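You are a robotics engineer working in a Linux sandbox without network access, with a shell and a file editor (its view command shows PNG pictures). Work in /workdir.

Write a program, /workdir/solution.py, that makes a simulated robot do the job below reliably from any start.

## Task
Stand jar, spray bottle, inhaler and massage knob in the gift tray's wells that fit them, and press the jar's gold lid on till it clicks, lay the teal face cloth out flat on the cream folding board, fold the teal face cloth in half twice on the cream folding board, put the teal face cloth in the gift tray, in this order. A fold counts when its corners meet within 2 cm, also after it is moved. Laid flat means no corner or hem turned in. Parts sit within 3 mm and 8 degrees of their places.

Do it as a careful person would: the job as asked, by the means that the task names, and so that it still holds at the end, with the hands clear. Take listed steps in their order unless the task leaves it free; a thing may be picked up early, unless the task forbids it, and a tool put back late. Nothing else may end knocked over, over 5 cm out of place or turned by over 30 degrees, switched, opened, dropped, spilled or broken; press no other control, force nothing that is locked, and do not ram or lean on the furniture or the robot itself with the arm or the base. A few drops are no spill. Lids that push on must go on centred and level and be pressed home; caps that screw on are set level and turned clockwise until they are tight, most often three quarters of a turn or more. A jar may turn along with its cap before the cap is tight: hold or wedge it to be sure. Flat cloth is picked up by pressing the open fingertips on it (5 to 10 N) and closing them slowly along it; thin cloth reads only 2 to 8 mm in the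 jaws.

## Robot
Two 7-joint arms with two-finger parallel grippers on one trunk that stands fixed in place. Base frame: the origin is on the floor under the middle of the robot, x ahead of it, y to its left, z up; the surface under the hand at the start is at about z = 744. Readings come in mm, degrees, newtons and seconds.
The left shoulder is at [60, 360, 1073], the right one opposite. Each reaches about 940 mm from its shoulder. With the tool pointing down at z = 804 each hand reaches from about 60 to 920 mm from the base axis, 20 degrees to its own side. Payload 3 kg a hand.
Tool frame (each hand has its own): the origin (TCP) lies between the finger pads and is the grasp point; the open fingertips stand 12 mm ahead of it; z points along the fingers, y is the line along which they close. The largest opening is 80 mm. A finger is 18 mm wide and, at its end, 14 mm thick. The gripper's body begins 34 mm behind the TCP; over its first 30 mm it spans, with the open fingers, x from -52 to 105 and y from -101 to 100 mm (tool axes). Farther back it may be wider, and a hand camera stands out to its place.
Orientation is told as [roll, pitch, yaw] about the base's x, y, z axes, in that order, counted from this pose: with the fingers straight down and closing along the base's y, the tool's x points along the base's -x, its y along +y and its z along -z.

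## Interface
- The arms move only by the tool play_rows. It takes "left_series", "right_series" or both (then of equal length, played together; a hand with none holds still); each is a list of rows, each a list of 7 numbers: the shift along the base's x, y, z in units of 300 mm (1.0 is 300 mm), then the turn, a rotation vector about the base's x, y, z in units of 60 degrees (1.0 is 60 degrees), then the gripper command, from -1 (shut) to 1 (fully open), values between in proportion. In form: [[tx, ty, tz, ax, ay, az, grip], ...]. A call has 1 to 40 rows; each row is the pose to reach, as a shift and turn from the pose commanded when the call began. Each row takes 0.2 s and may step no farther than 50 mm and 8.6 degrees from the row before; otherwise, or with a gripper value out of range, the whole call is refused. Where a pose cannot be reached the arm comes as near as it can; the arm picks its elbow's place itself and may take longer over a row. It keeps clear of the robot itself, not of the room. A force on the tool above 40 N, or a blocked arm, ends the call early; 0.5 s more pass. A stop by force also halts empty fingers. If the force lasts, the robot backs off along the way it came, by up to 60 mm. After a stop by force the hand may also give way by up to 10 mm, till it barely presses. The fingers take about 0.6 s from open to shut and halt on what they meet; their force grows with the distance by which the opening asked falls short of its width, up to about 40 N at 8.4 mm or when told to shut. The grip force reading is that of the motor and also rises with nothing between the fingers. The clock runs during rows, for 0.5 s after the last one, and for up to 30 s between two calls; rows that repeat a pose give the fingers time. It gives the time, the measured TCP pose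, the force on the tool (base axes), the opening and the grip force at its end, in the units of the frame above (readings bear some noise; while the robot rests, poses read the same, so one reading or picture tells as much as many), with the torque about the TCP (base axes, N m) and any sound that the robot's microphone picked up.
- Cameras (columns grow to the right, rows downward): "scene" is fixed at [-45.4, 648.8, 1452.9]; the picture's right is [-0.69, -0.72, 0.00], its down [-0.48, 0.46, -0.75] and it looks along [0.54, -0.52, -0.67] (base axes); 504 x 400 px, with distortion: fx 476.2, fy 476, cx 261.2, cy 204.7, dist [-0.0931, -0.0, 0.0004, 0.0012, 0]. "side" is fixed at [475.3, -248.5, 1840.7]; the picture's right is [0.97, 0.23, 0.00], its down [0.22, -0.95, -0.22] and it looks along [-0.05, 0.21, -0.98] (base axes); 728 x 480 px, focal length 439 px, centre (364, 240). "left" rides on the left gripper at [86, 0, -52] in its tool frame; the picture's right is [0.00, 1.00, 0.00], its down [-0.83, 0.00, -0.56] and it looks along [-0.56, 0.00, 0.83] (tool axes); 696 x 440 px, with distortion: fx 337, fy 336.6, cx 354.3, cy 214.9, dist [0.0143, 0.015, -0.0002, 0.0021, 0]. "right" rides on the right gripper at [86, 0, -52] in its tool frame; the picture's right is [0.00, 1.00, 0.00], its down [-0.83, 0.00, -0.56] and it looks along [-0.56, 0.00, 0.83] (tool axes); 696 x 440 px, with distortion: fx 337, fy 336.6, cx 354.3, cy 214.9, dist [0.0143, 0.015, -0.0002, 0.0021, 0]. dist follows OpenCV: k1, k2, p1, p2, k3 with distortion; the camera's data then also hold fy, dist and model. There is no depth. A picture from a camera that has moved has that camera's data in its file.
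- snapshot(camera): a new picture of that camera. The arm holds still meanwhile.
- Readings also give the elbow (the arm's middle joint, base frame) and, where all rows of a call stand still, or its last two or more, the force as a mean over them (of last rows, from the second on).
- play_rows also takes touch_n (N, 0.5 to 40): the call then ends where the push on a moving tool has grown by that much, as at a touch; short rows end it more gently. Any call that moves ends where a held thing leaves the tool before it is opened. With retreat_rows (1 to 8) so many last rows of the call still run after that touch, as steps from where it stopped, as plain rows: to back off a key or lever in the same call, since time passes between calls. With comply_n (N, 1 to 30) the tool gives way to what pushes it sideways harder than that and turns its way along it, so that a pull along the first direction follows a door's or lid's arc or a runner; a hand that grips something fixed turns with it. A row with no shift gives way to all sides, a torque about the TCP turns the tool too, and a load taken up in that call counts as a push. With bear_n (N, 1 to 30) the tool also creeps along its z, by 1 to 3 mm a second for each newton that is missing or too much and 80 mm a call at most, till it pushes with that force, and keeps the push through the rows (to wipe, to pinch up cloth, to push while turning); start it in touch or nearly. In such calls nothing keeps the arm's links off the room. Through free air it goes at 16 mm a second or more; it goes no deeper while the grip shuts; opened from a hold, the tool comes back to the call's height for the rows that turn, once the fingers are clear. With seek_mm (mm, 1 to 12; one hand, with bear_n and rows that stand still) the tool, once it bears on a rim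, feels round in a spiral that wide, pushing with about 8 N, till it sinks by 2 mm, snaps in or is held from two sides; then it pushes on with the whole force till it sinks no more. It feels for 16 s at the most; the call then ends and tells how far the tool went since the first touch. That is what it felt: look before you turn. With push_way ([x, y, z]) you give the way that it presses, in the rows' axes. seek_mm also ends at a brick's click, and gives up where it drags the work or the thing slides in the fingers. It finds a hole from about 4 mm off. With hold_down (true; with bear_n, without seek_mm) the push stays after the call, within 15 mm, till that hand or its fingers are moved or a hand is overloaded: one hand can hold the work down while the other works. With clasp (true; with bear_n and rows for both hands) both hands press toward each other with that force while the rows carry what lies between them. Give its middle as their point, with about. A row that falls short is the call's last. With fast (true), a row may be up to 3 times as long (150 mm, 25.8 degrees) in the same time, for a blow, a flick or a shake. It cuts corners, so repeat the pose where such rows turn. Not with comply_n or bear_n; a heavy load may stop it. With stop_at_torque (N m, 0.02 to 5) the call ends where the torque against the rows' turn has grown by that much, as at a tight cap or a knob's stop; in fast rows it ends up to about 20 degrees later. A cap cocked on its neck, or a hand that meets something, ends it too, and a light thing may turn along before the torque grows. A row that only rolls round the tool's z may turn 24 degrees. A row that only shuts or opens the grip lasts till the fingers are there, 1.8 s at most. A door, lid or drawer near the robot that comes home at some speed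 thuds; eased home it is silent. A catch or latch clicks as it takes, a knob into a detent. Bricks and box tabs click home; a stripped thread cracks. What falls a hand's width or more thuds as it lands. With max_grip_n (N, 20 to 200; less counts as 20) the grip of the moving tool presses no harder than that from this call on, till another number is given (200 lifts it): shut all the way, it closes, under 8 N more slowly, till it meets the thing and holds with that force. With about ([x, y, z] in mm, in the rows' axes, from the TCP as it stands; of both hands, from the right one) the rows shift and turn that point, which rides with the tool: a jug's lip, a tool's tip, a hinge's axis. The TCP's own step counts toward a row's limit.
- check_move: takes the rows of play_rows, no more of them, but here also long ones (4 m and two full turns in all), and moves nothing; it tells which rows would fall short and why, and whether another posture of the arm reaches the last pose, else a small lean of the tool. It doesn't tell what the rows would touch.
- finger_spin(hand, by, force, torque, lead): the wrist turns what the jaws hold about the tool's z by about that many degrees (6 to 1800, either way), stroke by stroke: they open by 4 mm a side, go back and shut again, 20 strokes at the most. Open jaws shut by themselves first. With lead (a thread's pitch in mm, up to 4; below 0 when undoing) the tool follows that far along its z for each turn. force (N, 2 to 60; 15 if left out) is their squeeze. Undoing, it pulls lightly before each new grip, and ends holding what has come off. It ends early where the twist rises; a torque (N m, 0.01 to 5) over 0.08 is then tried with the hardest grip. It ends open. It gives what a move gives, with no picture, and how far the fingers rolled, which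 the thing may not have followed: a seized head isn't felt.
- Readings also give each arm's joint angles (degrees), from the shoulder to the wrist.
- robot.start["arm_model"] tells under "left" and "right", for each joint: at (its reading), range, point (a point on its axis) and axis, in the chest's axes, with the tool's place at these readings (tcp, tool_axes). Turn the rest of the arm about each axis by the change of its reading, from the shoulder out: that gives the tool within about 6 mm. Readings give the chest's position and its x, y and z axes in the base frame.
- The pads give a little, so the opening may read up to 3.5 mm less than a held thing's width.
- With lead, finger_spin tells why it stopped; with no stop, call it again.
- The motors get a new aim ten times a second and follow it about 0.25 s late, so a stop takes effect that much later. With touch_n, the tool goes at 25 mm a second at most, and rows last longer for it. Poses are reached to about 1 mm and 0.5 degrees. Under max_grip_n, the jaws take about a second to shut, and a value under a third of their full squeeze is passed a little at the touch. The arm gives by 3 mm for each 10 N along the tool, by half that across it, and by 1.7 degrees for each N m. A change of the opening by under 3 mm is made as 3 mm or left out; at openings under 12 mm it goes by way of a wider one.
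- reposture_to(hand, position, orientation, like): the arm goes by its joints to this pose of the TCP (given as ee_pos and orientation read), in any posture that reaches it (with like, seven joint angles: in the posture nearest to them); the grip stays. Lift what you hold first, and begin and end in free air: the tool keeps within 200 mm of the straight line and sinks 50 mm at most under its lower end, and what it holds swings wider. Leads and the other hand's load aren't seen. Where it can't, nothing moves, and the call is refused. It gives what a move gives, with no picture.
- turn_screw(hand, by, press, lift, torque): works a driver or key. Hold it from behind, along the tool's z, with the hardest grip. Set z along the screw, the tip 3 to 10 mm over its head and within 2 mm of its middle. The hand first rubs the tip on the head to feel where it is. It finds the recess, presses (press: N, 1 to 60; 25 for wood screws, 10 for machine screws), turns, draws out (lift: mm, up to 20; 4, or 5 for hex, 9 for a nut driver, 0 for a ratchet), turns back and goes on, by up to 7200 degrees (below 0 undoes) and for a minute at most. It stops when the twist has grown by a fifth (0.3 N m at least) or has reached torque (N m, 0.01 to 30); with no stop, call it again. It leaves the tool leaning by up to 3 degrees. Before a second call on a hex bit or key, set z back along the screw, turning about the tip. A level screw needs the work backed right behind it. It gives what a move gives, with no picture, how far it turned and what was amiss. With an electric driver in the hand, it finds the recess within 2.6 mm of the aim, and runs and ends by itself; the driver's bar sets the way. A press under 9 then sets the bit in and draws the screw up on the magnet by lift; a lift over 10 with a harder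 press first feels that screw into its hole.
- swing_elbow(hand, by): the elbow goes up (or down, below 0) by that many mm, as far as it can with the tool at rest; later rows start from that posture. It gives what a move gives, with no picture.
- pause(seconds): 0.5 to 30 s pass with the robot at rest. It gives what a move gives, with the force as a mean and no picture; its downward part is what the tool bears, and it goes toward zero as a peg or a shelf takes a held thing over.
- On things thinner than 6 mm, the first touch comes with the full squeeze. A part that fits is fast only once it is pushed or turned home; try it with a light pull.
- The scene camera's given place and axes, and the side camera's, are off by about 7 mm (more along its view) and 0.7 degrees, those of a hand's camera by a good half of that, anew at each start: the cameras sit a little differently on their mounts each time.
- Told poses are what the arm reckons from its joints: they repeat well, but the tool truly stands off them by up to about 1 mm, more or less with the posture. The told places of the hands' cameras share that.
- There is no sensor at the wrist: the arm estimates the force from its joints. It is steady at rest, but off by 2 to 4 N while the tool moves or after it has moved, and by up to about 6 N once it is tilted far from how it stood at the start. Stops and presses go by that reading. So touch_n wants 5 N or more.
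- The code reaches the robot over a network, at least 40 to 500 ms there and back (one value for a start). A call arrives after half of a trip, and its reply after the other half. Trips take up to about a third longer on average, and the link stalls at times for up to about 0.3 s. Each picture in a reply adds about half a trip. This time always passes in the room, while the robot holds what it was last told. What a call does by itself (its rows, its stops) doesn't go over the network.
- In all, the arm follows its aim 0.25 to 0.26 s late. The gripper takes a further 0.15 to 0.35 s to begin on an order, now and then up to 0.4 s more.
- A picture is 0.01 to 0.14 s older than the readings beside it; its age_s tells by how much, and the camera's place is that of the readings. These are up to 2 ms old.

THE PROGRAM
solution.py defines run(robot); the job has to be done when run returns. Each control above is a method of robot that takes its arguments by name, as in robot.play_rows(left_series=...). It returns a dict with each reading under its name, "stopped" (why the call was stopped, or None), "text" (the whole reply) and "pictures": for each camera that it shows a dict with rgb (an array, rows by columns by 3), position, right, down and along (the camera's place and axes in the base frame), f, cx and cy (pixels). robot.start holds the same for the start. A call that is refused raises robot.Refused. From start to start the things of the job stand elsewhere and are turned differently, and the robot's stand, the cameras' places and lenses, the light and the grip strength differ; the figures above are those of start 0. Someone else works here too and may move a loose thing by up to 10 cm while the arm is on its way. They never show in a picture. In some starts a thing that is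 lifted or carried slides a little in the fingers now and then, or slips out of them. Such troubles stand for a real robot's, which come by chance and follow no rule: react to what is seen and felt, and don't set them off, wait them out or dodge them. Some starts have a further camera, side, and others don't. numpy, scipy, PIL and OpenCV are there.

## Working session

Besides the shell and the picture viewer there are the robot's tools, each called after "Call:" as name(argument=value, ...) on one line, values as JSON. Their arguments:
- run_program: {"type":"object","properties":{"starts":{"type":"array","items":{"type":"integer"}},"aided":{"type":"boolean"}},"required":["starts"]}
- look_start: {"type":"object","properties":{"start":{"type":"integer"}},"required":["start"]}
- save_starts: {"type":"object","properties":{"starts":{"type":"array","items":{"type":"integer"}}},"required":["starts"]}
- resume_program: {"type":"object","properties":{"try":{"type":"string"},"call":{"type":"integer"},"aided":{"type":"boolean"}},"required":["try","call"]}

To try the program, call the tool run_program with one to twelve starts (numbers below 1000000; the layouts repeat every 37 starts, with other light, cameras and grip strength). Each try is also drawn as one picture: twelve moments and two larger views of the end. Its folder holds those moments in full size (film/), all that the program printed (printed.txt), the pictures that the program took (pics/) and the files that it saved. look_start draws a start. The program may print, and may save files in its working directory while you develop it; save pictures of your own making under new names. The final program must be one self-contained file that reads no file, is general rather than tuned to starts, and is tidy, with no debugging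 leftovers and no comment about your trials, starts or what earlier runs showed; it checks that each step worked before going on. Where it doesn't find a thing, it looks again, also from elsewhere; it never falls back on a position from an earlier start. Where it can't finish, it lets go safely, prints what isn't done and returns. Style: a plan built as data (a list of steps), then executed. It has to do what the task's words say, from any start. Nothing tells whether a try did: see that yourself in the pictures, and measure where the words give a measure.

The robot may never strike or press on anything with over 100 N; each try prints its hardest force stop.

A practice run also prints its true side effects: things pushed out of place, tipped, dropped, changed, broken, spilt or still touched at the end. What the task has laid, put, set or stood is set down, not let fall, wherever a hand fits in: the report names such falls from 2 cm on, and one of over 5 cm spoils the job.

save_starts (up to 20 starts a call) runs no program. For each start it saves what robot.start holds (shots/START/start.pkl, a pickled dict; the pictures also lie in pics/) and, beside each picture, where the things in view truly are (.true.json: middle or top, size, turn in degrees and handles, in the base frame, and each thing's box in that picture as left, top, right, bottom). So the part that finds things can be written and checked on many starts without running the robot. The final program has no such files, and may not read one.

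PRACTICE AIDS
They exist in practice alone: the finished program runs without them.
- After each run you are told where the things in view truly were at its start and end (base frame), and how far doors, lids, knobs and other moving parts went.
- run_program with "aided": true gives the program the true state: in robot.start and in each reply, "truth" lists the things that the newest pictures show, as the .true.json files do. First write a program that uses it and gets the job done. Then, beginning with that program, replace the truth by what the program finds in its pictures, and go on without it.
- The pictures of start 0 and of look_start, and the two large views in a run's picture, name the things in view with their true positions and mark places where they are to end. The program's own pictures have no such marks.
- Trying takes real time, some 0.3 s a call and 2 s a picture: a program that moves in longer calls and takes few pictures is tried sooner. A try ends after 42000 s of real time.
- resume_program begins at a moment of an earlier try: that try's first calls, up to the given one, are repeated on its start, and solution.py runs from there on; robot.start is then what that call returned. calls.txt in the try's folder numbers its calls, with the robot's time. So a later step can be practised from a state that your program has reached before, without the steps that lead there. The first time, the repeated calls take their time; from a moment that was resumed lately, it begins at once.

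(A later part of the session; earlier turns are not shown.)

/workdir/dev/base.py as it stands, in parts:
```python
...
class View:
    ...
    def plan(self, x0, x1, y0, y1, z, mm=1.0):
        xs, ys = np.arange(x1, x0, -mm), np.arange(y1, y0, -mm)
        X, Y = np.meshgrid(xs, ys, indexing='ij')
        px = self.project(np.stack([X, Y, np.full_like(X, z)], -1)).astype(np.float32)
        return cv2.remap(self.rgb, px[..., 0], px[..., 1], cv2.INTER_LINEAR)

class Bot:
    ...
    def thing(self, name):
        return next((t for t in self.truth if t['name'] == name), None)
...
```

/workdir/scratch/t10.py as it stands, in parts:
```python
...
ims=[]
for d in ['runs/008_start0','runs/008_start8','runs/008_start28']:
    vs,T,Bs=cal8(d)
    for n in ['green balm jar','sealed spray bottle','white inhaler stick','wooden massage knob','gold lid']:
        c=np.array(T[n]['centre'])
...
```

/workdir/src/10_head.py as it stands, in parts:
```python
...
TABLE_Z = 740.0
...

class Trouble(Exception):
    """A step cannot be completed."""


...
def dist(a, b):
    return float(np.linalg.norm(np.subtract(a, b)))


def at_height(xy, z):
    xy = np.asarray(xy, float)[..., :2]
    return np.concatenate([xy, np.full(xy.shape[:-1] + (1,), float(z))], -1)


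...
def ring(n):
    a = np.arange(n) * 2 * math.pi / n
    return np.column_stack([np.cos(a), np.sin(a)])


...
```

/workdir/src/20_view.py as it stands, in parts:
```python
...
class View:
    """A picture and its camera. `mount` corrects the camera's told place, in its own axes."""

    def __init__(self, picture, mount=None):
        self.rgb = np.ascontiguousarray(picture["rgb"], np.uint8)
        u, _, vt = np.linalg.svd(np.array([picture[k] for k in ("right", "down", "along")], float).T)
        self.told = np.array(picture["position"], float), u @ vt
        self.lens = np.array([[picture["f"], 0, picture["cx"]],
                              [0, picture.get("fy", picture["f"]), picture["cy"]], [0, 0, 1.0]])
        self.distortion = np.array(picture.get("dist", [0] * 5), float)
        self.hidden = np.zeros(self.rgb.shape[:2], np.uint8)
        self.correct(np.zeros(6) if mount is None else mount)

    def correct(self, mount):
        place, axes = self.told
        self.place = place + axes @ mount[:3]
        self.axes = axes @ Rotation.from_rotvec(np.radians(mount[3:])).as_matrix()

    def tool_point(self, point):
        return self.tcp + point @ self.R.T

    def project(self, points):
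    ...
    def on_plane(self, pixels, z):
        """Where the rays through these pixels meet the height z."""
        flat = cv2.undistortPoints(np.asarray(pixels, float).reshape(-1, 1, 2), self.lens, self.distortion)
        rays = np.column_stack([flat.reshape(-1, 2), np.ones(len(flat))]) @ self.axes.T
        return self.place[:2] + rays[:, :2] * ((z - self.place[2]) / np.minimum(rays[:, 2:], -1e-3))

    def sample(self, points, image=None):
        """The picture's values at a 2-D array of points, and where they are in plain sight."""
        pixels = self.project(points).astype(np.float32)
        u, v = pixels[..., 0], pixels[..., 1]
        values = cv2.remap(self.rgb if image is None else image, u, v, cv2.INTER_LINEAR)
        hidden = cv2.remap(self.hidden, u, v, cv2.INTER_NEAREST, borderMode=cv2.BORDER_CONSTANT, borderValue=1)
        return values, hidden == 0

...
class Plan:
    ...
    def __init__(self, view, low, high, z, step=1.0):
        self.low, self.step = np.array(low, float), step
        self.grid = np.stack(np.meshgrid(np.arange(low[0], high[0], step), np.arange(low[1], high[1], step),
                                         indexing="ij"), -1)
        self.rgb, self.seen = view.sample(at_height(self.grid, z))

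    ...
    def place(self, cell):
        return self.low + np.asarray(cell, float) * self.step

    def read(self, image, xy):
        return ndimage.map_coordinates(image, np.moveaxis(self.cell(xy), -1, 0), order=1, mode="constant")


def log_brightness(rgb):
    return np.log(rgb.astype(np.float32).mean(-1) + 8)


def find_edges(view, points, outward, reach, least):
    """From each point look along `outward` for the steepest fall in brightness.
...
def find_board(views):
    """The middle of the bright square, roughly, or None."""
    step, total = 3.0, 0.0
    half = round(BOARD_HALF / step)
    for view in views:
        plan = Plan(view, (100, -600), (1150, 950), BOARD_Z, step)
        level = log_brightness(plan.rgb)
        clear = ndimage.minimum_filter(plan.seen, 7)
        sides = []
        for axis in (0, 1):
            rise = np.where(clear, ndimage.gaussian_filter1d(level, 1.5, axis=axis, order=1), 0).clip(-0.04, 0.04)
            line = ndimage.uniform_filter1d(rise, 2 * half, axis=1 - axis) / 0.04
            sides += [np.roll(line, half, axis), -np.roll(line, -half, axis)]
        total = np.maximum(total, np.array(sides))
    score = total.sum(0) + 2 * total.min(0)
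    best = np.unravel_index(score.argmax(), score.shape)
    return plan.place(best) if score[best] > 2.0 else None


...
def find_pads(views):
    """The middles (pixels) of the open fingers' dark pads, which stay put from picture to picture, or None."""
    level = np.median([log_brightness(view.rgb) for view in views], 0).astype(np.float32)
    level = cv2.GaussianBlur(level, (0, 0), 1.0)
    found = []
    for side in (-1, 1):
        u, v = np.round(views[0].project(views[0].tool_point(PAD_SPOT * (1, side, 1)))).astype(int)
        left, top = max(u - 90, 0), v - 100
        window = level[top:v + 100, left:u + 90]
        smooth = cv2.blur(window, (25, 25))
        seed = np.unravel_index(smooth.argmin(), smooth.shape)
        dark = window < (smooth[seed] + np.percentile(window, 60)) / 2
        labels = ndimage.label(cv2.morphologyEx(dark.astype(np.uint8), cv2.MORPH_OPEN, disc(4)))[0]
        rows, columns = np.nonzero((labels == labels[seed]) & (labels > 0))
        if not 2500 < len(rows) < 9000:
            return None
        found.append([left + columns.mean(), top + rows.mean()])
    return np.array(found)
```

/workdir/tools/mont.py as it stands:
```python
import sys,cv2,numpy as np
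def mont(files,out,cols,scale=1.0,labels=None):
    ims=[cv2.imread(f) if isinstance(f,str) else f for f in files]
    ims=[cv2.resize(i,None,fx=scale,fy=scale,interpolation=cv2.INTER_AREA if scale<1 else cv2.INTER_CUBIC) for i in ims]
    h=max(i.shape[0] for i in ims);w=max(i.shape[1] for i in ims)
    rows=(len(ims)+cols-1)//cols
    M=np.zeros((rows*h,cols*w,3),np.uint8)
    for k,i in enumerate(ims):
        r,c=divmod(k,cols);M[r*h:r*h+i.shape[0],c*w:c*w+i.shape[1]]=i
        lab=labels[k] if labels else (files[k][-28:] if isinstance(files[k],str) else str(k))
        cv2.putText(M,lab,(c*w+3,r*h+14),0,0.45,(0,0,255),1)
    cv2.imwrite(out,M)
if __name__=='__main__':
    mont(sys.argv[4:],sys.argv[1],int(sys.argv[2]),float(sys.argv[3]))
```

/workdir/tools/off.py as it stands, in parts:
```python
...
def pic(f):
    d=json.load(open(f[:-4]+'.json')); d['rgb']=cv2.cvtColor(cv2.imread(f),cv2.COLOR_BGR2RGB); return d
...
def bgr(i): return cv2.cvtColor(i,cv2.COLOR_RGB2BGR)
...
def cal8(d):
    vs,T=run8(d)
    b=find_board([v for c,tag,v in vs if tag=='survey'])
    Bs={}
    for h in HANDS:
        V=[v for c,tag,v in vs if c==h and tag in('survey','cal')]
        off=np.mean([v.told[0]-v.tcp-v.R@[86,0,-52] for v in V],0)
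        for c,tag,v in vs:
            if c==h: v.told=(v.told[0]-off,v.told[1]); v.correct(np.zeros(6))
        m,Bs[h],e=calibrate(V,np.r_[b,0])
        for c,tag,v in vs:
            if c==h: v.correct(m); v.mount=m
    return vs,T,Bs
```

View /workdir/scratch/m1.png

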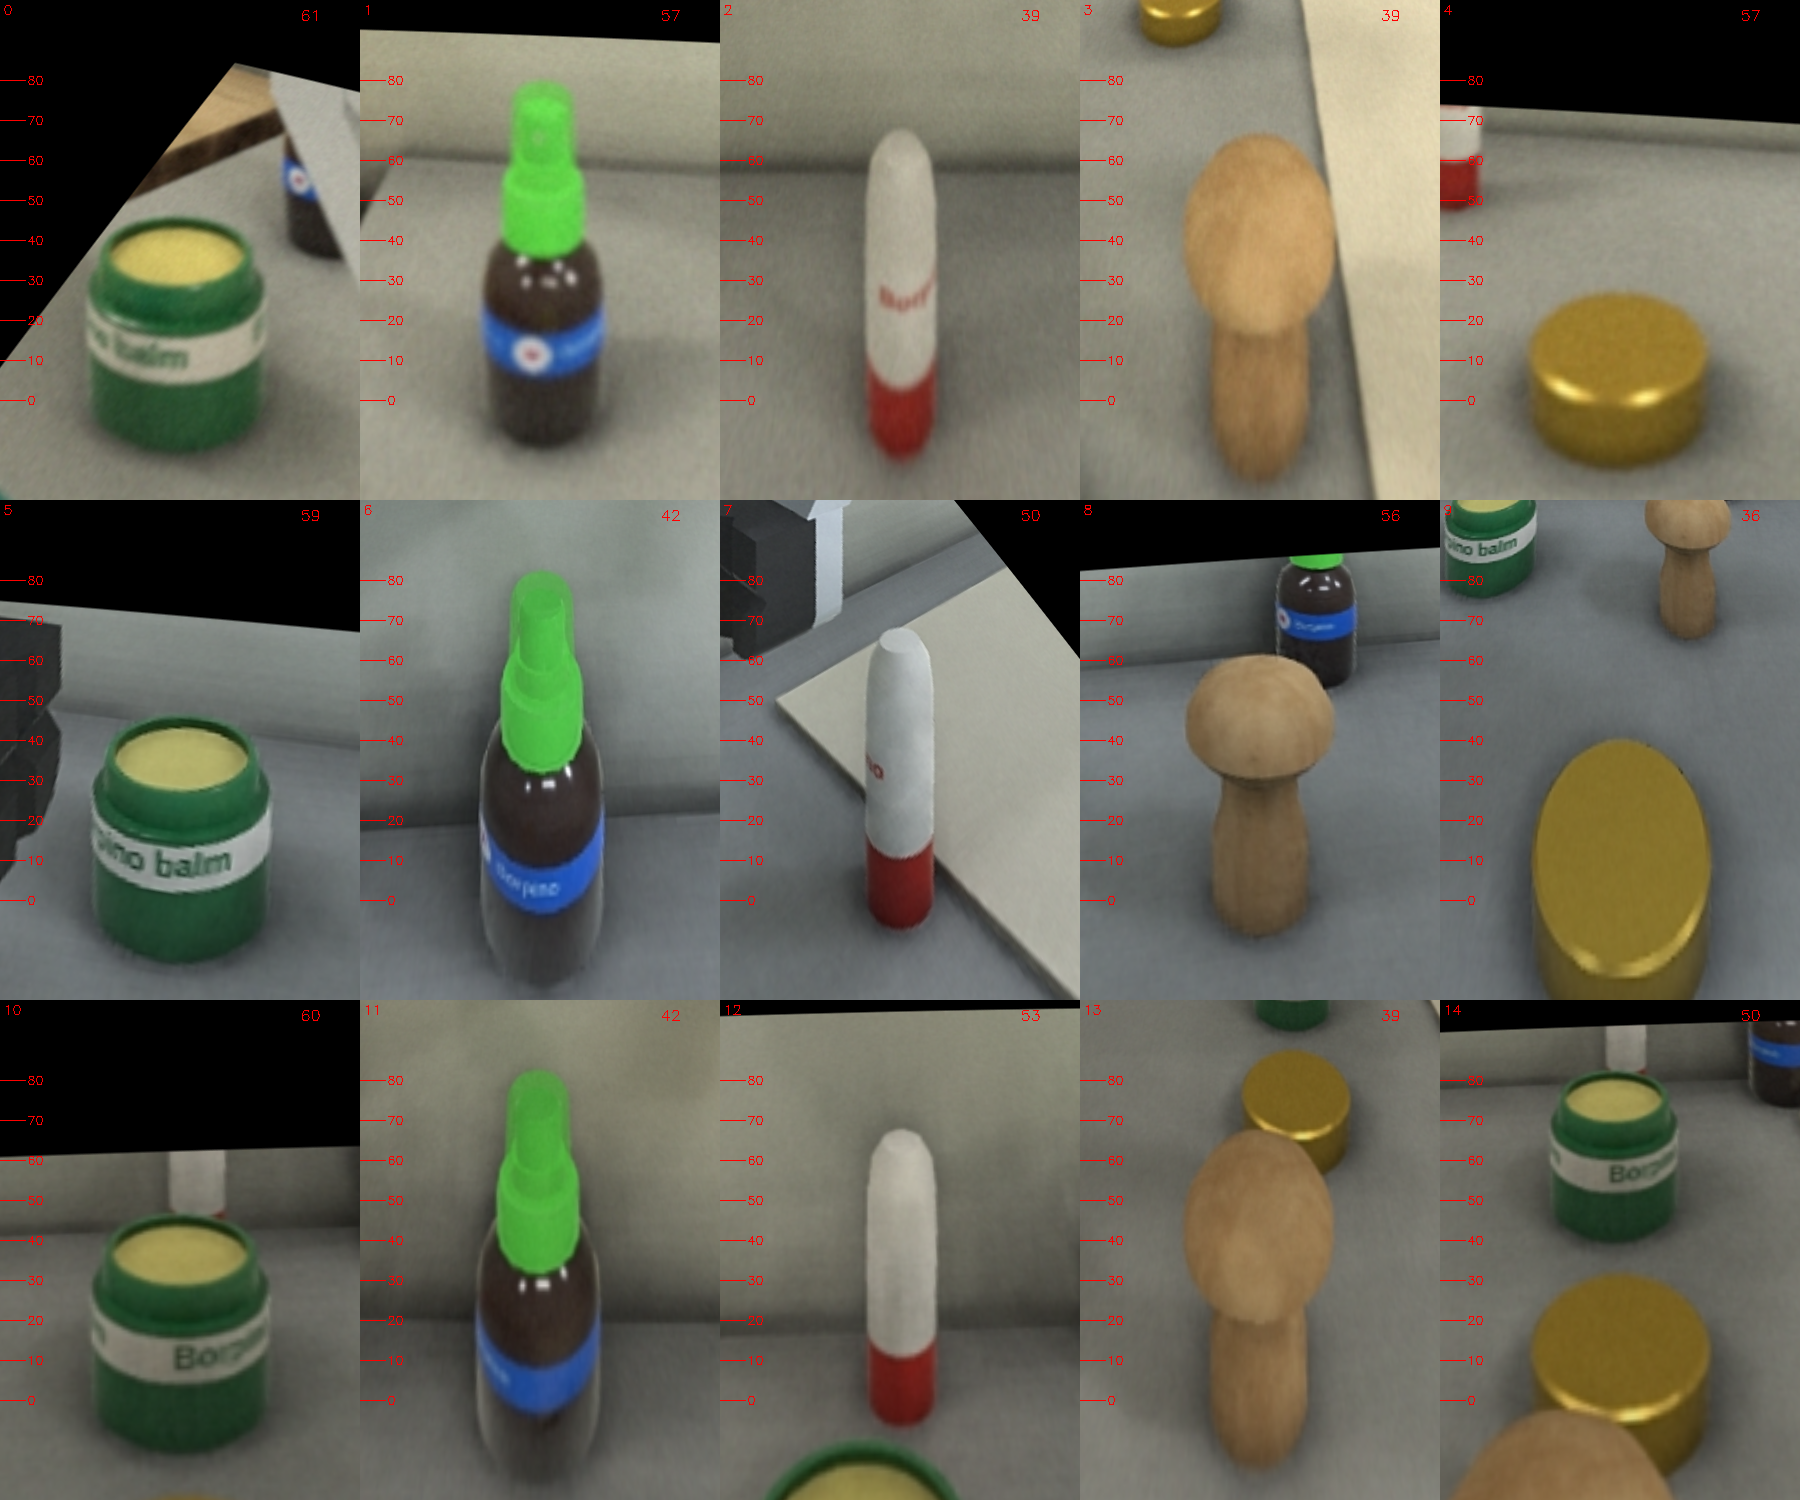

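```bash
cd /workdir; python3 - <<'E'
s=open('src/20_view.py').read()
s=s.replace('''    def __init__(self, picture, mount=None):
        self.rgb = np.ascontiguousarray(picture["rgb"], np.uint8)
''','''    def __init__(self, picture, mount=None):
        self.rgb = np.ascontiguousarray(picture["rgb"], np.uint8)
        self.cream = np.zeros(3)
''').replace('''    def tool_point(''','''    @functools.cached_property
    def colour(self):
        """Per pixel: log of red to green, of blue to green and of brightness, against the board's cream."""
        return cv2.GaussianBlur(colour_of(self.rgb), (0, 0), 0.7) - self.cream.astype(np.float32)

    def tool_point(''').replace('''def log_brightness(rgb):''','''def colour_of(rgb):
    r, g, b = np.moveaxis(np.log(rgb.astype(np.float32) + 8), -1, 0)
    return np.stack([r - g, b - g, (r + g + b) / 3], -1)


def likeness(colour, tint, spread):
    """1 where a colour has this tint, falling to 0 away from it."""
    return np.exp(-0.5 * (((colour[..., :2] - np.float32(tint)) / np.float32(spread)) ** 2).sum(-1))


def log_brightness(rgb):''').replace('''        self.rgb, self.seen = view.sample(at_height(self.grid, z))''','''        self.colour, self.seen = view.sample(at_height(self.grid, z))''').replace('''self.rgb if image is None else image''','''self.colour if image is None else image''').replace("level = log_brightness(plan.rgb)","level = plan.colour[..., 2]")
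s=s.replace("np.median([log_brightness(view.rgb) for view in views], 0).astype(np.float32)\n    level = cv2.GaussianBlur(level, (0, 0), 1.0)","np.median([view.colour[..., 2] for view in views], 0).astype(np.float32)")
s=s.replace('''def log_brightness(rgb):
    return np.log(rgb.astype(np.float32).mean(-1) + 8)


''','')
s=s.replace('''    @functools.cached_property
    def colour(self):
        """Per pixel: log of red to green, of blue to green and of brightness, against the board's cream."""
        return cv2.GaussianBlur(colour_of(self.rgb), (0, 0), 0.7) - self.cream.astype(np.float32)

''','').replace("        self.cream = np.zeros(3)\n","        self.colour = cv2.GaussianBlur(colour_of(self.rgb), (0, 0), 0.7)\n")
open('src/20_view.py','w').write(s)
s=open('tools/off.py').read()
s=s.replace('''        for c,tag,v in vs:
            if c==h: v.correct(m); v.mount=m''','''        w=np.median([np.median(v.sample(at_height(Bs[h][:2]+100*ring(20),744)[None])[0][0],0) for v in V[1:]],0)
        for c,tag,v in vs:
            if c==h: v.correct(m); v.mount=m; v.colour-=w''')
open('tools/off.py','w').write(s)
E
cat > src/30_things.py <<'E'


# ---------------------------------------------------------------- the round things

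class Thing:
    """A round thing: its profile (radius, height), the tint that gives it away, and where it is gripped."""

    def __init__(self, name, profile, tint, spread, tinted, grip_height, grip_width):
        self.name, self.tint, self.spread, self.tinted = name, tint, spread, tinted
        self.grip_height, self.grip_width = grip_height, grip_width
        self.profile = np.array(profile, float)
        self.radius, self.height = self.profile.max(0)
        line = np.vstack([[0, 0], self.profile, [0, self.height]])
        length = np.concatenate([[0], np.linalg.norm(np.diff(line, axis=0), axis=1).cumsum()])
        steps = np.arange(0, length[-1], 0.05)
        line = ndimage.gaussian_filter1d([np.interp(steps, length, c) for c in line.T], 12, mode="nearest")
        dr, dz = np.gradient(line, axis=1)
        slope = np.unwrap(np.arctan2(-dr, dz))
        progress = steps / 1.5 + np.concatenate([[0], np.abs(np.diff(slope)).cumsum()]) / 0.12
        keep = np.unique(progress.astype(int), return_index=True)[1]
        self.surface = self.revolve(*line[:, keep])
        self.normals = self.revolve(np.cos(slope[keep]), np.sin(slope[keep]))

    @staticmethod
    def revolve(r, z, count=72):
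        return np.dstack([r[:, None, None] * ring(count), np.repeat(z[:, None], count, 1)])

    def shadow(self, view, stance, mask):
        """Fill the pixels that the thing covers."""
        rings = self.revolve(*self.profile.T, 24) @ stance.R.T + stance.p
        pixels = np.round(view.project(rings) * 16).astype(np.int32)
        for a, b in zip(pixels, pixels[1:]):
            cv2.fillConvexPoly(mask, cv2.convexHull(np.vstack([a, b])), 1, shift=4)
        return mask

    def outline(self, view, stance):
        """The surface points on the thing's outline in this view, with their normals."""
        points, normals = self.surface @ stance.R.T + stance.p, self.normals @ stance.R.T
        facing = ((points - view.place) * normals).sum(-1) < 0
        rim = facing != np.roll(facing, 1, 1)
        rim[1:] |= facing[1:] != facing[:-1]
        points, normals = points[rim], normals[rim]
        pixel = dist(stance.p, view.place) / view.lens[0, 0]
        own = self.shadow(view, stance, np.zeros_like(view.hidden))
        free = view.sample((points + normals * 2.5 * pixel)[None], own)[0][0] == 0
        return points[free], normals[free]

    def marks(self, view, stance):
        """Points of its tinted part that face the camera."""
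        low, high = self.tinted
        points, normals = self.surface[:, ::4] @ stance.R.T + stance.p, self.normals[:, ::4] @ stance.R.T
        rays = view.place - points
        facing = (rays * normals).sum(-1) > 0.3 * np.linalg.norm(rays, axis=-1)
        heights = self.surface[:, ::4, 2]
        return points[facing & (heights >= low) & (heights <= high)]


JAR = Thing("jar", [(20.8, 0), (22, 1.5), (22, 28), (20.5, 30), (18.7, 30.5), (18.7, 38)],
            (0.02, -0.42), (0.06, 0.07), (37.9, 38), 43.0, 37.4)
BOTTLE = Thing("spray bottle", [(13, 0), (15, 2.5), (15, 33), (13.5, 38), (10, 42), (10, 55.5), (7.5, 56.5),
                                (7.5, 76), (6, 78)], (-0.75, -0.78), (0.2, 0.2), (44, 78), 50.0, 20.0)
INHALER = Thing("inhaler", [(7.6, 0), (8.4, 1), (8.4, 52), (7.4, 59), (4.3, 65.5)],
                (0.99, 0.0), (0.3, 0.2), (1, 15), 44.0, 16.8)
KNOB = Thing("massage knob", [(10.8, 0), (12, 1.5), (12, 18), (10, 28), (10, 33), (14.8, 36.5), (17.7, 40.5),
                              (18.5, 45), (17.3, 49.5), (14, 53.5), (8.5, 56.7), (3, 58)],
             (0.18, -0.24), (0.06, 0.07), (2, 58), 45.0, 37.0)
LID = Thing("gold lid", [(21.7, 0), (22, 0.5), (22, 14), (20, 16)], (0.16, -0.76), (0.1, 0.16), (6, 16), 15.0, 44.0)
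THINGS = (JAR, BOTTLE, INHALER, KNOB, LID)


def colour_edges(view, points, normals, reach):
    """How far along each normal the colour changes most sharply, and how sharp that is."""
    offsets = np.linspace(-reach, reach, 41)
    values, seen = view.sample(points[:, None] + normals[:, None] * offsets[:, None])
    step = offsets[1] - offsets[0]
    pixel = dist(points.mean(0), view.place) / view.lens[0, 0]
    change = ndimage.gaussian_filter1d(values * np.float32([2, 2, 1]), max(1.0, 0.5 * pixel / step), axis=1,
                                       order=1, mode="nearest")
    sharp = np.linalg.norm(change, axis=-1) * pixel / step * seen.all(1)[:, None]
    sharp = np.minimum(sharp, 0.15) + 0.1 * sharp
    best = (sharp * np.exp(-0.3 * (offsets / reach) ** 2)).argmax(1)
    return offsets[best], np.where((best > 1) & (best < len(offsets) - 2), sharp.max(1), 0)


def fit_outline(view, thing, stance, ways, reaches=(6.0, 3.0, 2.0)):
    """Move a stance along `ways` (rows of shift and turn vector) till the outline lies on the picture's edges.

    Returns the stance and the share of the outline that found its edge.
    """
    share = 0.0
    for reach in reaches:
        points, normals = thing.outline(view, stance)
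        if len(points) < 20:
            return stance, 0.0
        offsets, sharp = colour_edges(view, points, normals, reach)
        effect = np.hstack([normals, np.cross(points - stance.p, normals)]) @ ways.T
        amount = np.zeros(len(ways))
        for tolerance in (reach, reach / 2, reach / 4, reach / 5):
            weight = np.minimum(sharp / 0.06, 1) / (1 + ((offsets - effect @ amount) / tolerance) ** 2) ** 2
            amount = np.linalg.solve((effect.T * weight) @ effect + 0.5 * np.eye(len(ways)), (effect.T * weight) @ offsets)
        move = amount @ ways
        stance = Pose(stance.p + move[:3], Rotation.from_rotvec(move[3:]).as_matrix() @ stance.R)
        pixel = dist(stance.p, view.place) / view.lens[0, 0]
        in_sight = view.sample(points[None])[1][0]
        hits = (sharp > 0.025) & (np.abs(offsets - effect @ amount) < 0.5 + pixel)
        share = hits.sum() / max(in_sight.sum(), 0.4 * len(points))
    return stance, share


SLIDING = np.eye(6)[:2]


def tint_match(view, thing, stance):
    """How much of the thing's tinted part shows its tint."""
    points = thing.marks(view, stance)
    if not len(points):
        return 0.0
    values, seen = view.sample(points[None])
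    return float((likeness(values, thing.tint, thing.spread)[seen] > 0.3).sum() / max(seen.sum(), 0.4 * len(points)))


def blobs(view, thing):
    """The middles (pixels) and areas (pixels) of the patches with the thing's tint, the largest first."""
    mask = (likeness(view.colour, thing.tint, thing.spread) > 0.3) & (view.hidden == 0)
    mask = cv2.morphologyEx(mask.astype(np.uint8), cv2.MORPH_OPEN, np.ones((2, 2), np.uint8))
    _, _, stats, middles = cv2.connectedComponentsWithStats(mask)
    return sorted(((m, a) for m, a in zip(middles[1:], stats[1:, cv2.CC_STAT_AREA]) if a >= 15), key=lambda b: -b[1])


def find_standing(view, thing, floor_at):
    """Where the thing stands upright in this view, or None. `floor_at` gives the height of a place, or None."""
    found = []
    for middle, area in blobs(view, thing)[:25]:
        xy = view.on_plane(middle, TABLE_Z + np.mean(thing.tinted))[0]
        floor = floor_at(xy)
        if floor is None:
            continue
        stance = Pose(at_height(xy, floor), np.eye(3))
        marks = thing.marks(view, stance)
        if len(marks) < 5:
            continue
        hull = cv2.convexHull(view.project(marks).astype(np.float32))
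        if not 0.25 < area / max(cv2.contourArea(hull), 1.0) < 3.0:
            continue
        xy = xy + view.on_plane(middle, marks[:, 2].mean())[0] - view.on_plane(hull.mean(0), marks[:, 2].mean())[0]
        stance, share = fit_outline(view, thing, Pose(at_height(xy, floor), np.eye(3)), SLIDING)
        found.append((share, tint_match(view, thing, stance), stance))
    return max(found, key=lambda f: f[0] * f[1]) if found else None
E
sed -i 's/^class Trouble(Exception):/Pose = namedtuple("Pose", "p R")        # a place and axes (columns)\n\n\nclass Trouble(Exception):/' src/10_head.py
cat > scratch/t11.py <<'E'
import sys; sys.path.insert(0,'/workdir/tools')
from off import *
import collections,pickle
np.set_printoptions(precision=2,suppress=True,linewidth=200)
N=dict(zip(['green balm jar','sealed spray bottle','white inhaler stick','wooden massage knob','gold lid'],THINGS))
S=collections.defaultdict(list); ims=[]
for d in sorted(glob.glob('runs/008*')):
    vs,T,Bs=cal8(d); B=Bs['left'][:2]
    fl=lambda xy: 740. if abs(xy[0]-B[0])<225 and 170<xy[1]-B[1]<520 else None
    for n,th in N.items():
        row=[]
        for c,tag,v in vs:
            if c=='left' and tag in ('survey','items',n):
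                t=time.time(); f=find_standing(v,th,fl); t=time.time()-t
                row.append('none' if f is None else f'{f[2].p[:2]-T[n]["centre"][:2]} {f[0]:.2f} {f[1]:.2f} {t:.2f}s')
                if f and tag==n:
                    im=bgr(v.rgb); c0=v.project(f[2].p+[0,0,th.height/2]); M=np.array([[3,0,180-3*c0[0]],[0,3,200-3*c0[1]]]); im=cv2.warpAffine(im,M,(360,400),flags=cv2.INTER_CUBIC)
                    for q in v.project(th.outline(v,f[2])[0]): cv2.circle(im,tuple(int(x) for x in np.round(M@np.r_[q,1])),0,(255,0,255),1)
                    ims.append(im)
        print(d[-7:],n[-6:],' | '.join(row))
mont(ims[:20],'scratch/m1.png',5)
E
python3 scratch/t11.py
```

```text
_start0 lm jar [-0.08  1.02] 1.00 0.68 0.03s | [0.07 0.85] 1.00 0.71 0.02s | [-0.87  0.1 ] 1.00 0.71 0.02s
_start0 bottle [-1.32  0.16] 1.00 0.74 0.03s | [-0.9 -0.6] 1.00 0.80 0.02s | [-1.   -0.45] 0.92 0.85 0.03s
_start0  stick [0.35 0.25] 1.00 0.42 0.02s | [0.37 0.07] 1.00 0.64 0.02s | [-1.11 -0.13] 0.99 1.00 0.02s
_start0 e knob [-1.22  0.14] 1.00 0.95 0.02s | [-0.83 -0.04] 1.00 0.97 0.02s | [-0.92  0.16] 1.00 0.99 0.02s
_start0 ld lid [-0.72  0.3 ] 1.00 0.78 0.02s | [-0.38 -0.05] 1.00 0.83 0.02s | [-1.23  0.3 ] 1.00 0.94 0.02s
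_start1 lm jar [2.52 0.36] 1.00 0.66 0.02s | [1.81 0.13] 1.00 0.69 0.02s | [ 1.65 -0.43] 0.99 0.69 0.02s
_start1 bottle [-0.8   0.86] 1.00 0.71 0.03s | [0.43 0.5 ] 1.00 0.81 0.02s | [1.79 0.17] 0.94 0.88 0.03s
_start1  stick [ 2.3  -0.27] 1.00 0.70 0.02s | [ 1.39 -0.33] 1.00 0.78 0.02s | [ 1.91 -0.02] 1.00 1.00 0.02s
_start1 e knob [1.69 0.25] 1.00 0.92 0.03s | [1.24 0.34] 1.00 0.98 0.03s | [ 2.41 -0.56] 1.00 0.99 0.02s
_start1 ld lid [1.   0.65] 1.00 0.81 0.02s | [1.18 0.05] 1.00 0.85 0.02s | [1.7  0.05] 1.00 0.97 0.02s
start11 lm jar [1.64 0.82] 1.00 0.67 0.03s | [0.75 0.47] 1.00 0.70 0.02s | [0.22 0.45] 0.99 0.70 0.02s
start11 bottle [-0.4   0.38] 1.00 0.75 0.03s | [-0.4  -0.04] 1.00 0.82 0.03s | [-0.28  0.45] 0.96 0.87 0.03s
start11  stick [ 1.48 -0.6 ] 1.00 0.87 0.02s | [ 0.51 -0.58] 1.00 0.94 0.02s | [-0.46 -0.3 ] 1.00 0.98 0.02s
start11 e knob [0.01 0.22] 1.00 0.93 0.03s | [-0.08 -0.37] 1.00 0.97 0.02s | [-0.25 -0.63] 1.00 0.99 0.04s
start11 ld lid [0.59 0.94] 1.00 0.77 0.02s | [0.38 0.46] 1.00 0.89 0.02s | [-0.17  0.11] 1.00 0.94 0.02s
start14 lm jar [-0.28  2.61] 0.98 0.66 0.03s | [1.26 0.65] 1.00 0.70 0.02s | [ 1.38 -0.2 ] 0.98 0.70 0.02s
start14 bottle [0.12 0.35] 1.00 0.77 0.03s | [ 1.84 -0.54] 1.00 0.85 0.02s | [1.16 0.31] 0.92 0.91 0.03s
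start14  stick [0.27 1.32] 1.00 0.85 0.02s | none | [ 1.28 -0.13] 1.00 1.00 0.02s
start14 e knob [0.78 0.19] 1.00 0.95 0.03s | [ 1.6  -0.18] 1.00 0.99 0.03s | [ 1.74 -0.84] 1.00 1.00 0.04s
start14 ld lid [0.7  0.64] 1.00 0.79 0.02s | [ 2.11 -0.47] 1.00 0.85 0.02s | [ 1.76 -0.26] 0.96 0.92 0.02s
start26 lm jar [0.85 0.35] 1.00 0.69 0.02s | none | [ 0.82 -0.49] 0.98 0.69 0.03s
start26 bottle [0.31 0.21] 1.00 0.76 0.03s | [ 0.46 -0.16] 1.00 0.84 0.02s | [0.61 0.  ] 0.93 0.90 0.02s
start26  stick [1.69 1.57] 0.75 0.91 0.02s | [0.73 0.1 ] 1.00 0.95 0.02s | [-0.77 -0.04] 1.00 1.00 0.02s
start26 e knob none | [0.88 0.34] 1.00 0.98 0.02s | [ 1.3  -0.37] 1.00 1.00 0.02s
start26 ld lid [ 0.45 -0.07] 1.00 0.84 0.02s | [ 0.47 -0.53] 1.00 0.91 0.02s | [ 0.4  -0.59] 1.00 0.98 0.02s
start28 lm jar [1.22 0.15] 1.00 0.67 0.02s | [0.58 0.02] 1.00 0.70 0.02s | [ 0.18 -0.04] 0.99 0.70 0.02s
start28 bottle none | none | [0.25 0.67] 0.96 0.91 0.03s
start28  stick [ 2.44 -0.91] 1.00 0.89 0.03s | [ 1.51 -0.52] 1.00 0.91 0.03s | [ 0.52 -0.28] 1.00 1.00 0.02s
start28 e knob [0.61 0.61] 1.00 0.94 0.03s | [0.54 0.41] 1.00 0.98 0.03s | [0.78 0.4 ] 1.00 1.00 0.04s
start28 ld lid [0.83 0.19] 1.00 0.82 0.02s | [ 1.   -0.33] 1.00 0.84 0.02s | [ 0.28 -0.23] 1.00 0.97 0.02s
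_start5 lm jar [ 1.28 -1.79] 1.00 0.66 0.03s | [ 0.96 -1.67] 1.00 0.70 0.04s | [ 0.52 -1.62] 0.98 0.69 0.02s
_start5 bottle [-1.06 -1.38] 1.00 0.72 0.03s | [ 0.76 -1.08] 1.00 0.79 0.03s | [ 0.55 -1.5 ] 0.96 0.88 0.03s
_start5  stick [ 0.79 -3.74] 1.00 0.57 0.02s | [ 0.93 -2.85] 0.99 0.71 0.02s | [-0.45 -1.71] 0.99 0.95 0.02s
_start5 e knob [ 0.48 -2.41] 1.00 0.88 0.03s | [ 0.54 -2.13] 1.00 0.97 0.03s | [ 0.72 -2.09] 1.00 0.99 0.04s
_start5 ld lid [ 0.5  -2.37] 1.00 0.81 0.02s | none | [ 0.21 -1.83] 1.00 0.93 0.02s
_start8 lm jar [0.19 0.34] 1.00 0.63 0.03s | [-0.56 -0.15] 1.00 0.69 0.02s | [0.55 0.03] 0.99 0.69 0.02s
_start8 bottle [-0.32  0.62] 1.00 0.74 0.03s | [-0.19  0.33] 1.00 0.81 0.03s | [ 0.16 -0.17] 0.98 0.91 0.03s
_start8  stick [ 1.18 -0.86] 1.00 0.94 0.02s | [ 0.29 -0.61] 0.93 0.86 0.02s | [ 1.12 -0.37] 0.99 1.00 0.02s
_start8 e knob [1.12 0.36] 1.00 0.91 0.03s | [0.12 0.1 ] 1.00 0.98 0.03s | [1.04 0.01] 1.00 0.99 0.04s
_start8 ld lid [1.14 0.18] 1.00 0.82 0.02s | [ 1.21 -0.07] 1.00 0.81 0.02s | [ 1.09 -0.31] 1.00 0.96 0.02s
```

View /workdir/scratch/m1.png

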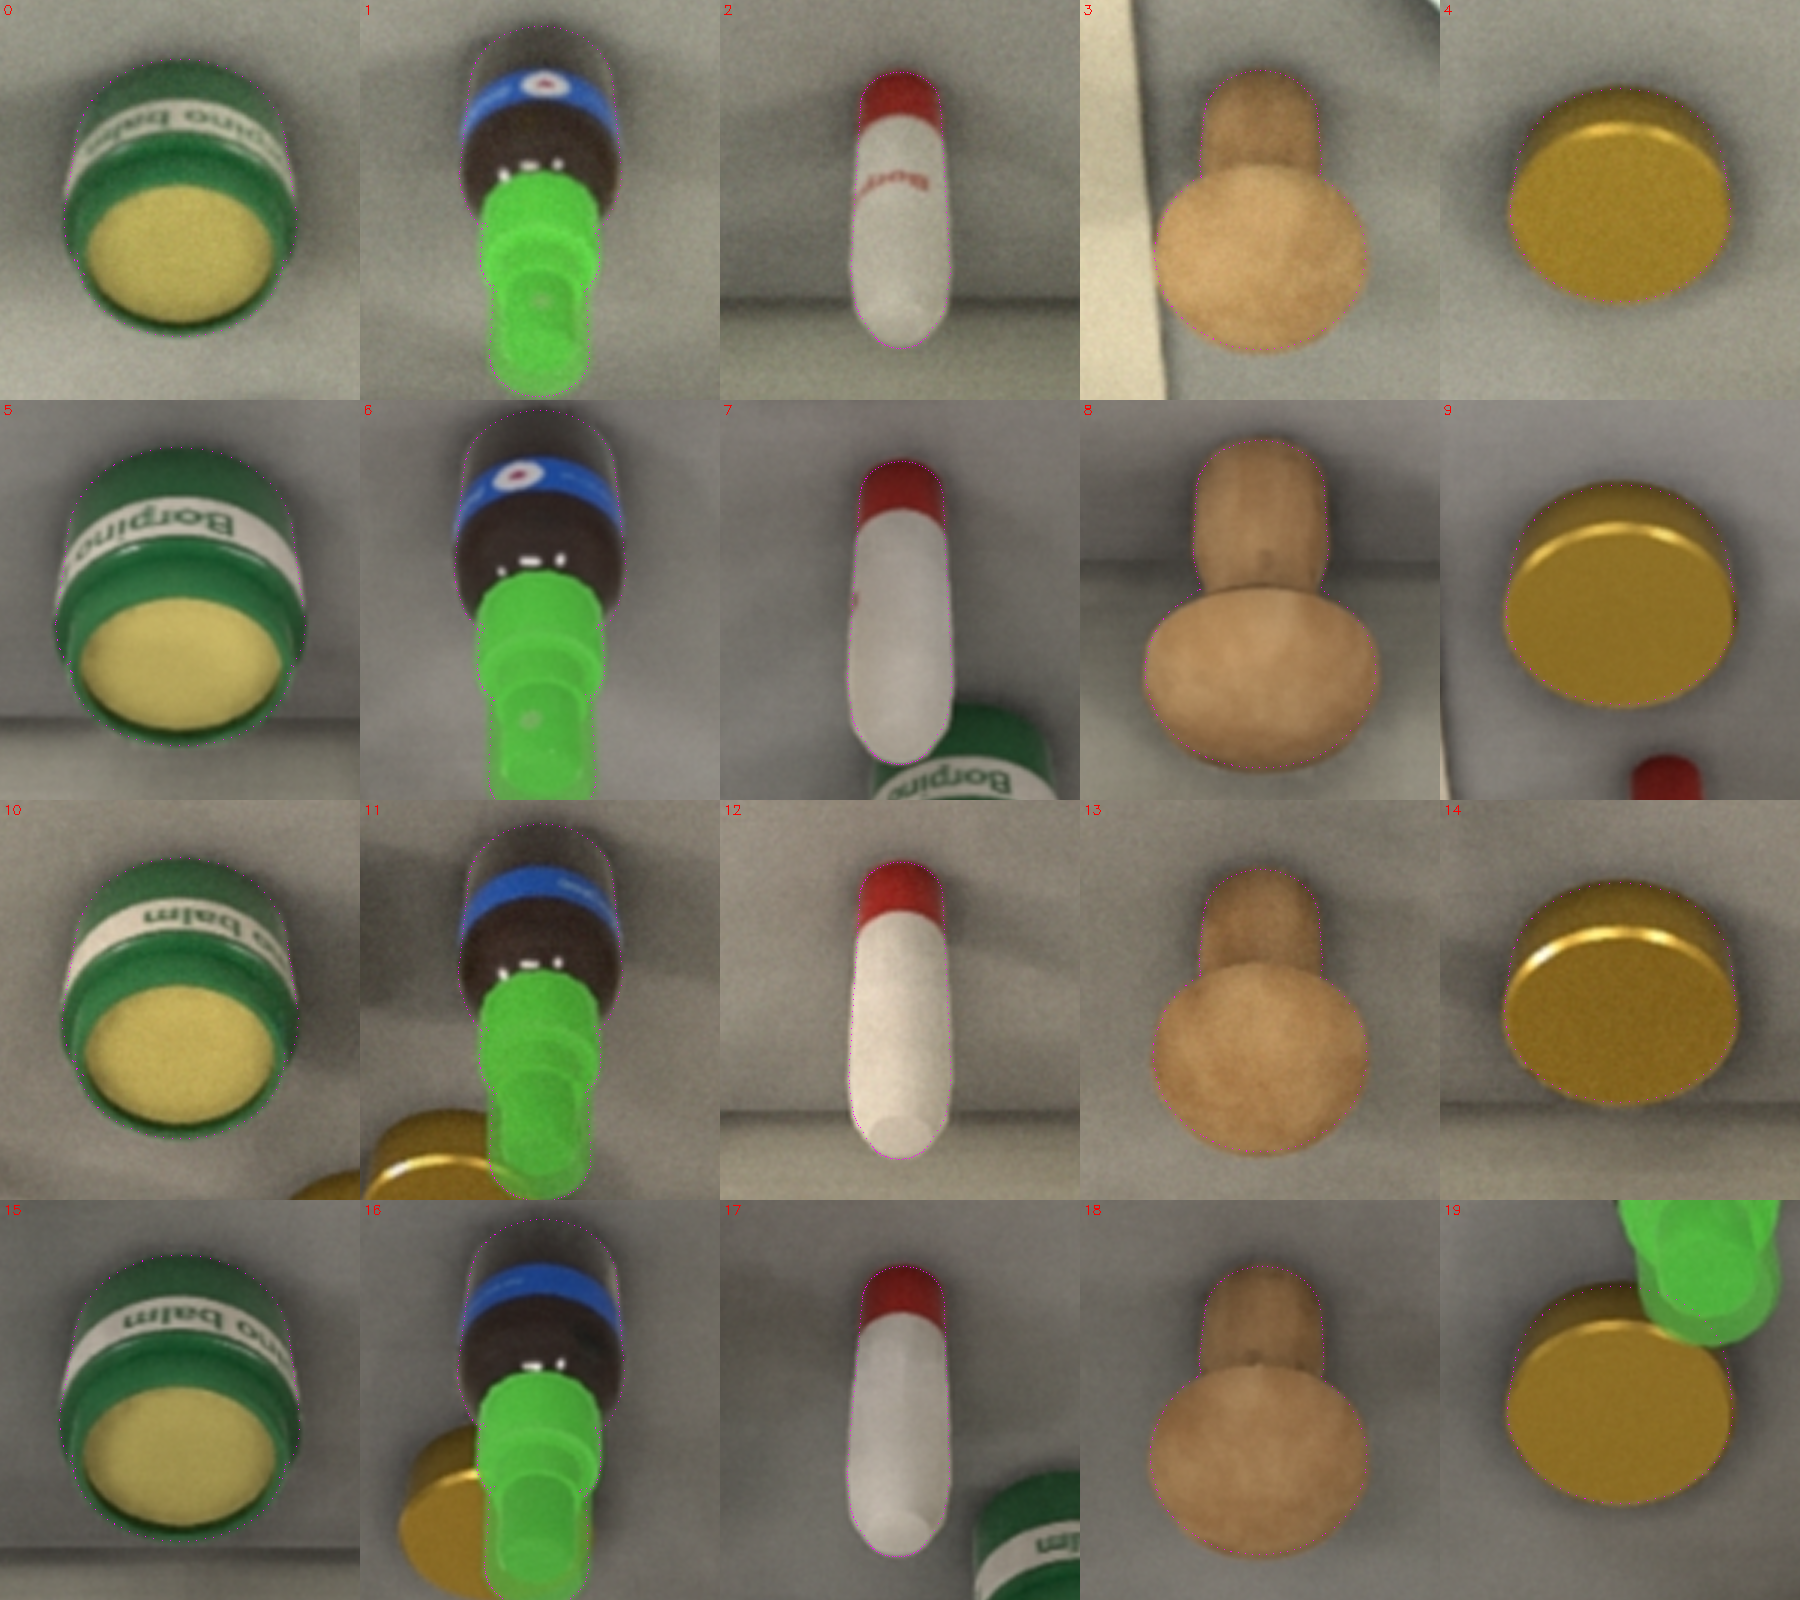

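```bash
cd /workdir; cat > scratch/t12.py <<'E'
import sys; sys.path.insert(0,'/workdir/tools')
from off import *
ims=[]
for d in ['runs/008_start0','runs/008_start28']:
    vs,T,Bs=cal8(d); B=Bs['left'][:2]
    for v in [v for c,t,v in vs if t=='survey'][:1]+[View(pic(f)) for f in glob.glob(d+'/pics/000_side.png')]:
        g=np.stack(np.meshgrid(np.arange(330,-400,-2.),np.arange(1000,-800,-2.),indexing='ij'),-1)
        im=bgr(v.sample(at_height(g+B,740),v.rgb)[0])
        for y in range(-800,1000,100): cv2.putText(im,str(y),((1000-y)//2,360),0,.35,(0,0,255)); cv2.line(im,((1000-y)//2,340),((1000-y)//2,350),(0,0,255))
        cv2.circle(im,(int(1000-v.place[1]+B[1])//2,int(330-v.place[0]+B[0])//2),4,(255,0,255),-1)
        ims.append(im)
mont(ims,'scratch/m1.png',2)
E
python3 scratch/t12.py; python3 -c "
import pickle;s=pickle.load(open('shots/0/start.pkl','rb'));print(s.keys());print(s['arm_model']['left'])
for t in s.get('truth',[]): print(t)"; python3 -c "
import json;print([ (t['name'],t.get('centre'),t.get('size')) for t in json.load(open('runs/008_start0/meta.json'))['T'].values()])"
```

```text
dict_keys(['stopped', 'text', 'clock', 'left_ee_pos', 'left_orientation', 'left_ft_force', 'left_ft_torque', 'left_width', 'left_gripper_force', 'left_joint angles', 'left_elbow', 'right_ee_pos', 'right_orientation', 'right_ft_force', 'right_ft_torque', 'right_width', 'right_gripper_force', 'right_joint angles', 'right_elbow', 'chest position', 'chest axes', 'pictures', 'arm_model'])
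{'at': [0.69, -30.6, -2.17, 150.82, -1.32, 59.98, -0.51], 'range': [[-164.0, 164.0], [-99.0, 99.0], [-164.0, 164.0], [6.0, 174.0], [-164.0, 164.0], [-33.0, 179.0], [-209.0, 119.0]], 'point': [[60.0, 360.0, 0.0], [60.0, 360.0, 0.0], [-100.8, 361.9, 272.0], [-29.8, 364.2, 314.0], [343.4, 369.5, 191.9], [343.4, 369.5, 191.9], [431.0, 370.4, 84.5]], 'axis': [[0.0, 0.0, -1.0], [0.0121, 0.9999, 0.0], [0.509, -0.0062, -0.8608], [-0.0205, 0.9996, -0.0193], [-0.8639, -0.008, 0.5035], [-0.0089, 1.0, 0.0006], [0.0037, -0.0006, 1.0]], 'slides': [False, False, False, False, False, False, False], 'tcp': [430.6, 370.4, -15.5], 'tool_axes': [[-1.0, -0.0001, 0.0037], [-0.0001, 1.0, 0.0006], [-0.0037, 0.0006, -1.0]]}
[('brown gift tray', [522.0, -301.0, 755.0], [206.0, 268.0, 30.0]), ('green balm jar', [542.0, 438.0, 759.0], [44.0, 44.0, 38.0]), ('sealed spray bottle', [637.0, 462.0, 779.0], [30.0, 30.0, 78.0]), ('white inhaler stick', [687.0, 348.0, 773.0], [17.0, 17.0, 66.0]), ('wooden massage knob', [452.0, 235.0, 769.0], [37.0, 37.0, 58.0]), ('gold lid', [593.0, 276.0, 748.0], [44.0, 44.0, 16.0]), ('teal face cloth', [394.0, 374.0, 762.0], None), ('cream folding board', None, [366.0, 366.0]), ('gift tray', None, [196.0, 194.0]), ('open bottle of rub', [235.0, 636.0, 771.0], [30.0, 30.0, 54.0]), ('capping leaflet', [459.0, 850.0, 873.0], [420.0, 193.0, 265.0]), ('small blue tray', [175.0, 665.0, 747.0], [125.0, 190.0, 14.0]), ('blue spray box', [375.0, -535.0, 781.0], [128.0, 35.0, 82.0]), ('purple roll-on box', [379.0, -603.0, 781.0], [128.0, 35.0, 82.0]), ('yellow balm box', [375.0, -671.0, 781.0], [128.0, 35.0, 82.0]), ('red inhaler box', [379.0, -739.0, 781.0], [128.0, 35.0, 82.0]), ('carton leaflet', [644.0, -685.0, 873.0], [420.0, 193.0, 265.0])]
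```

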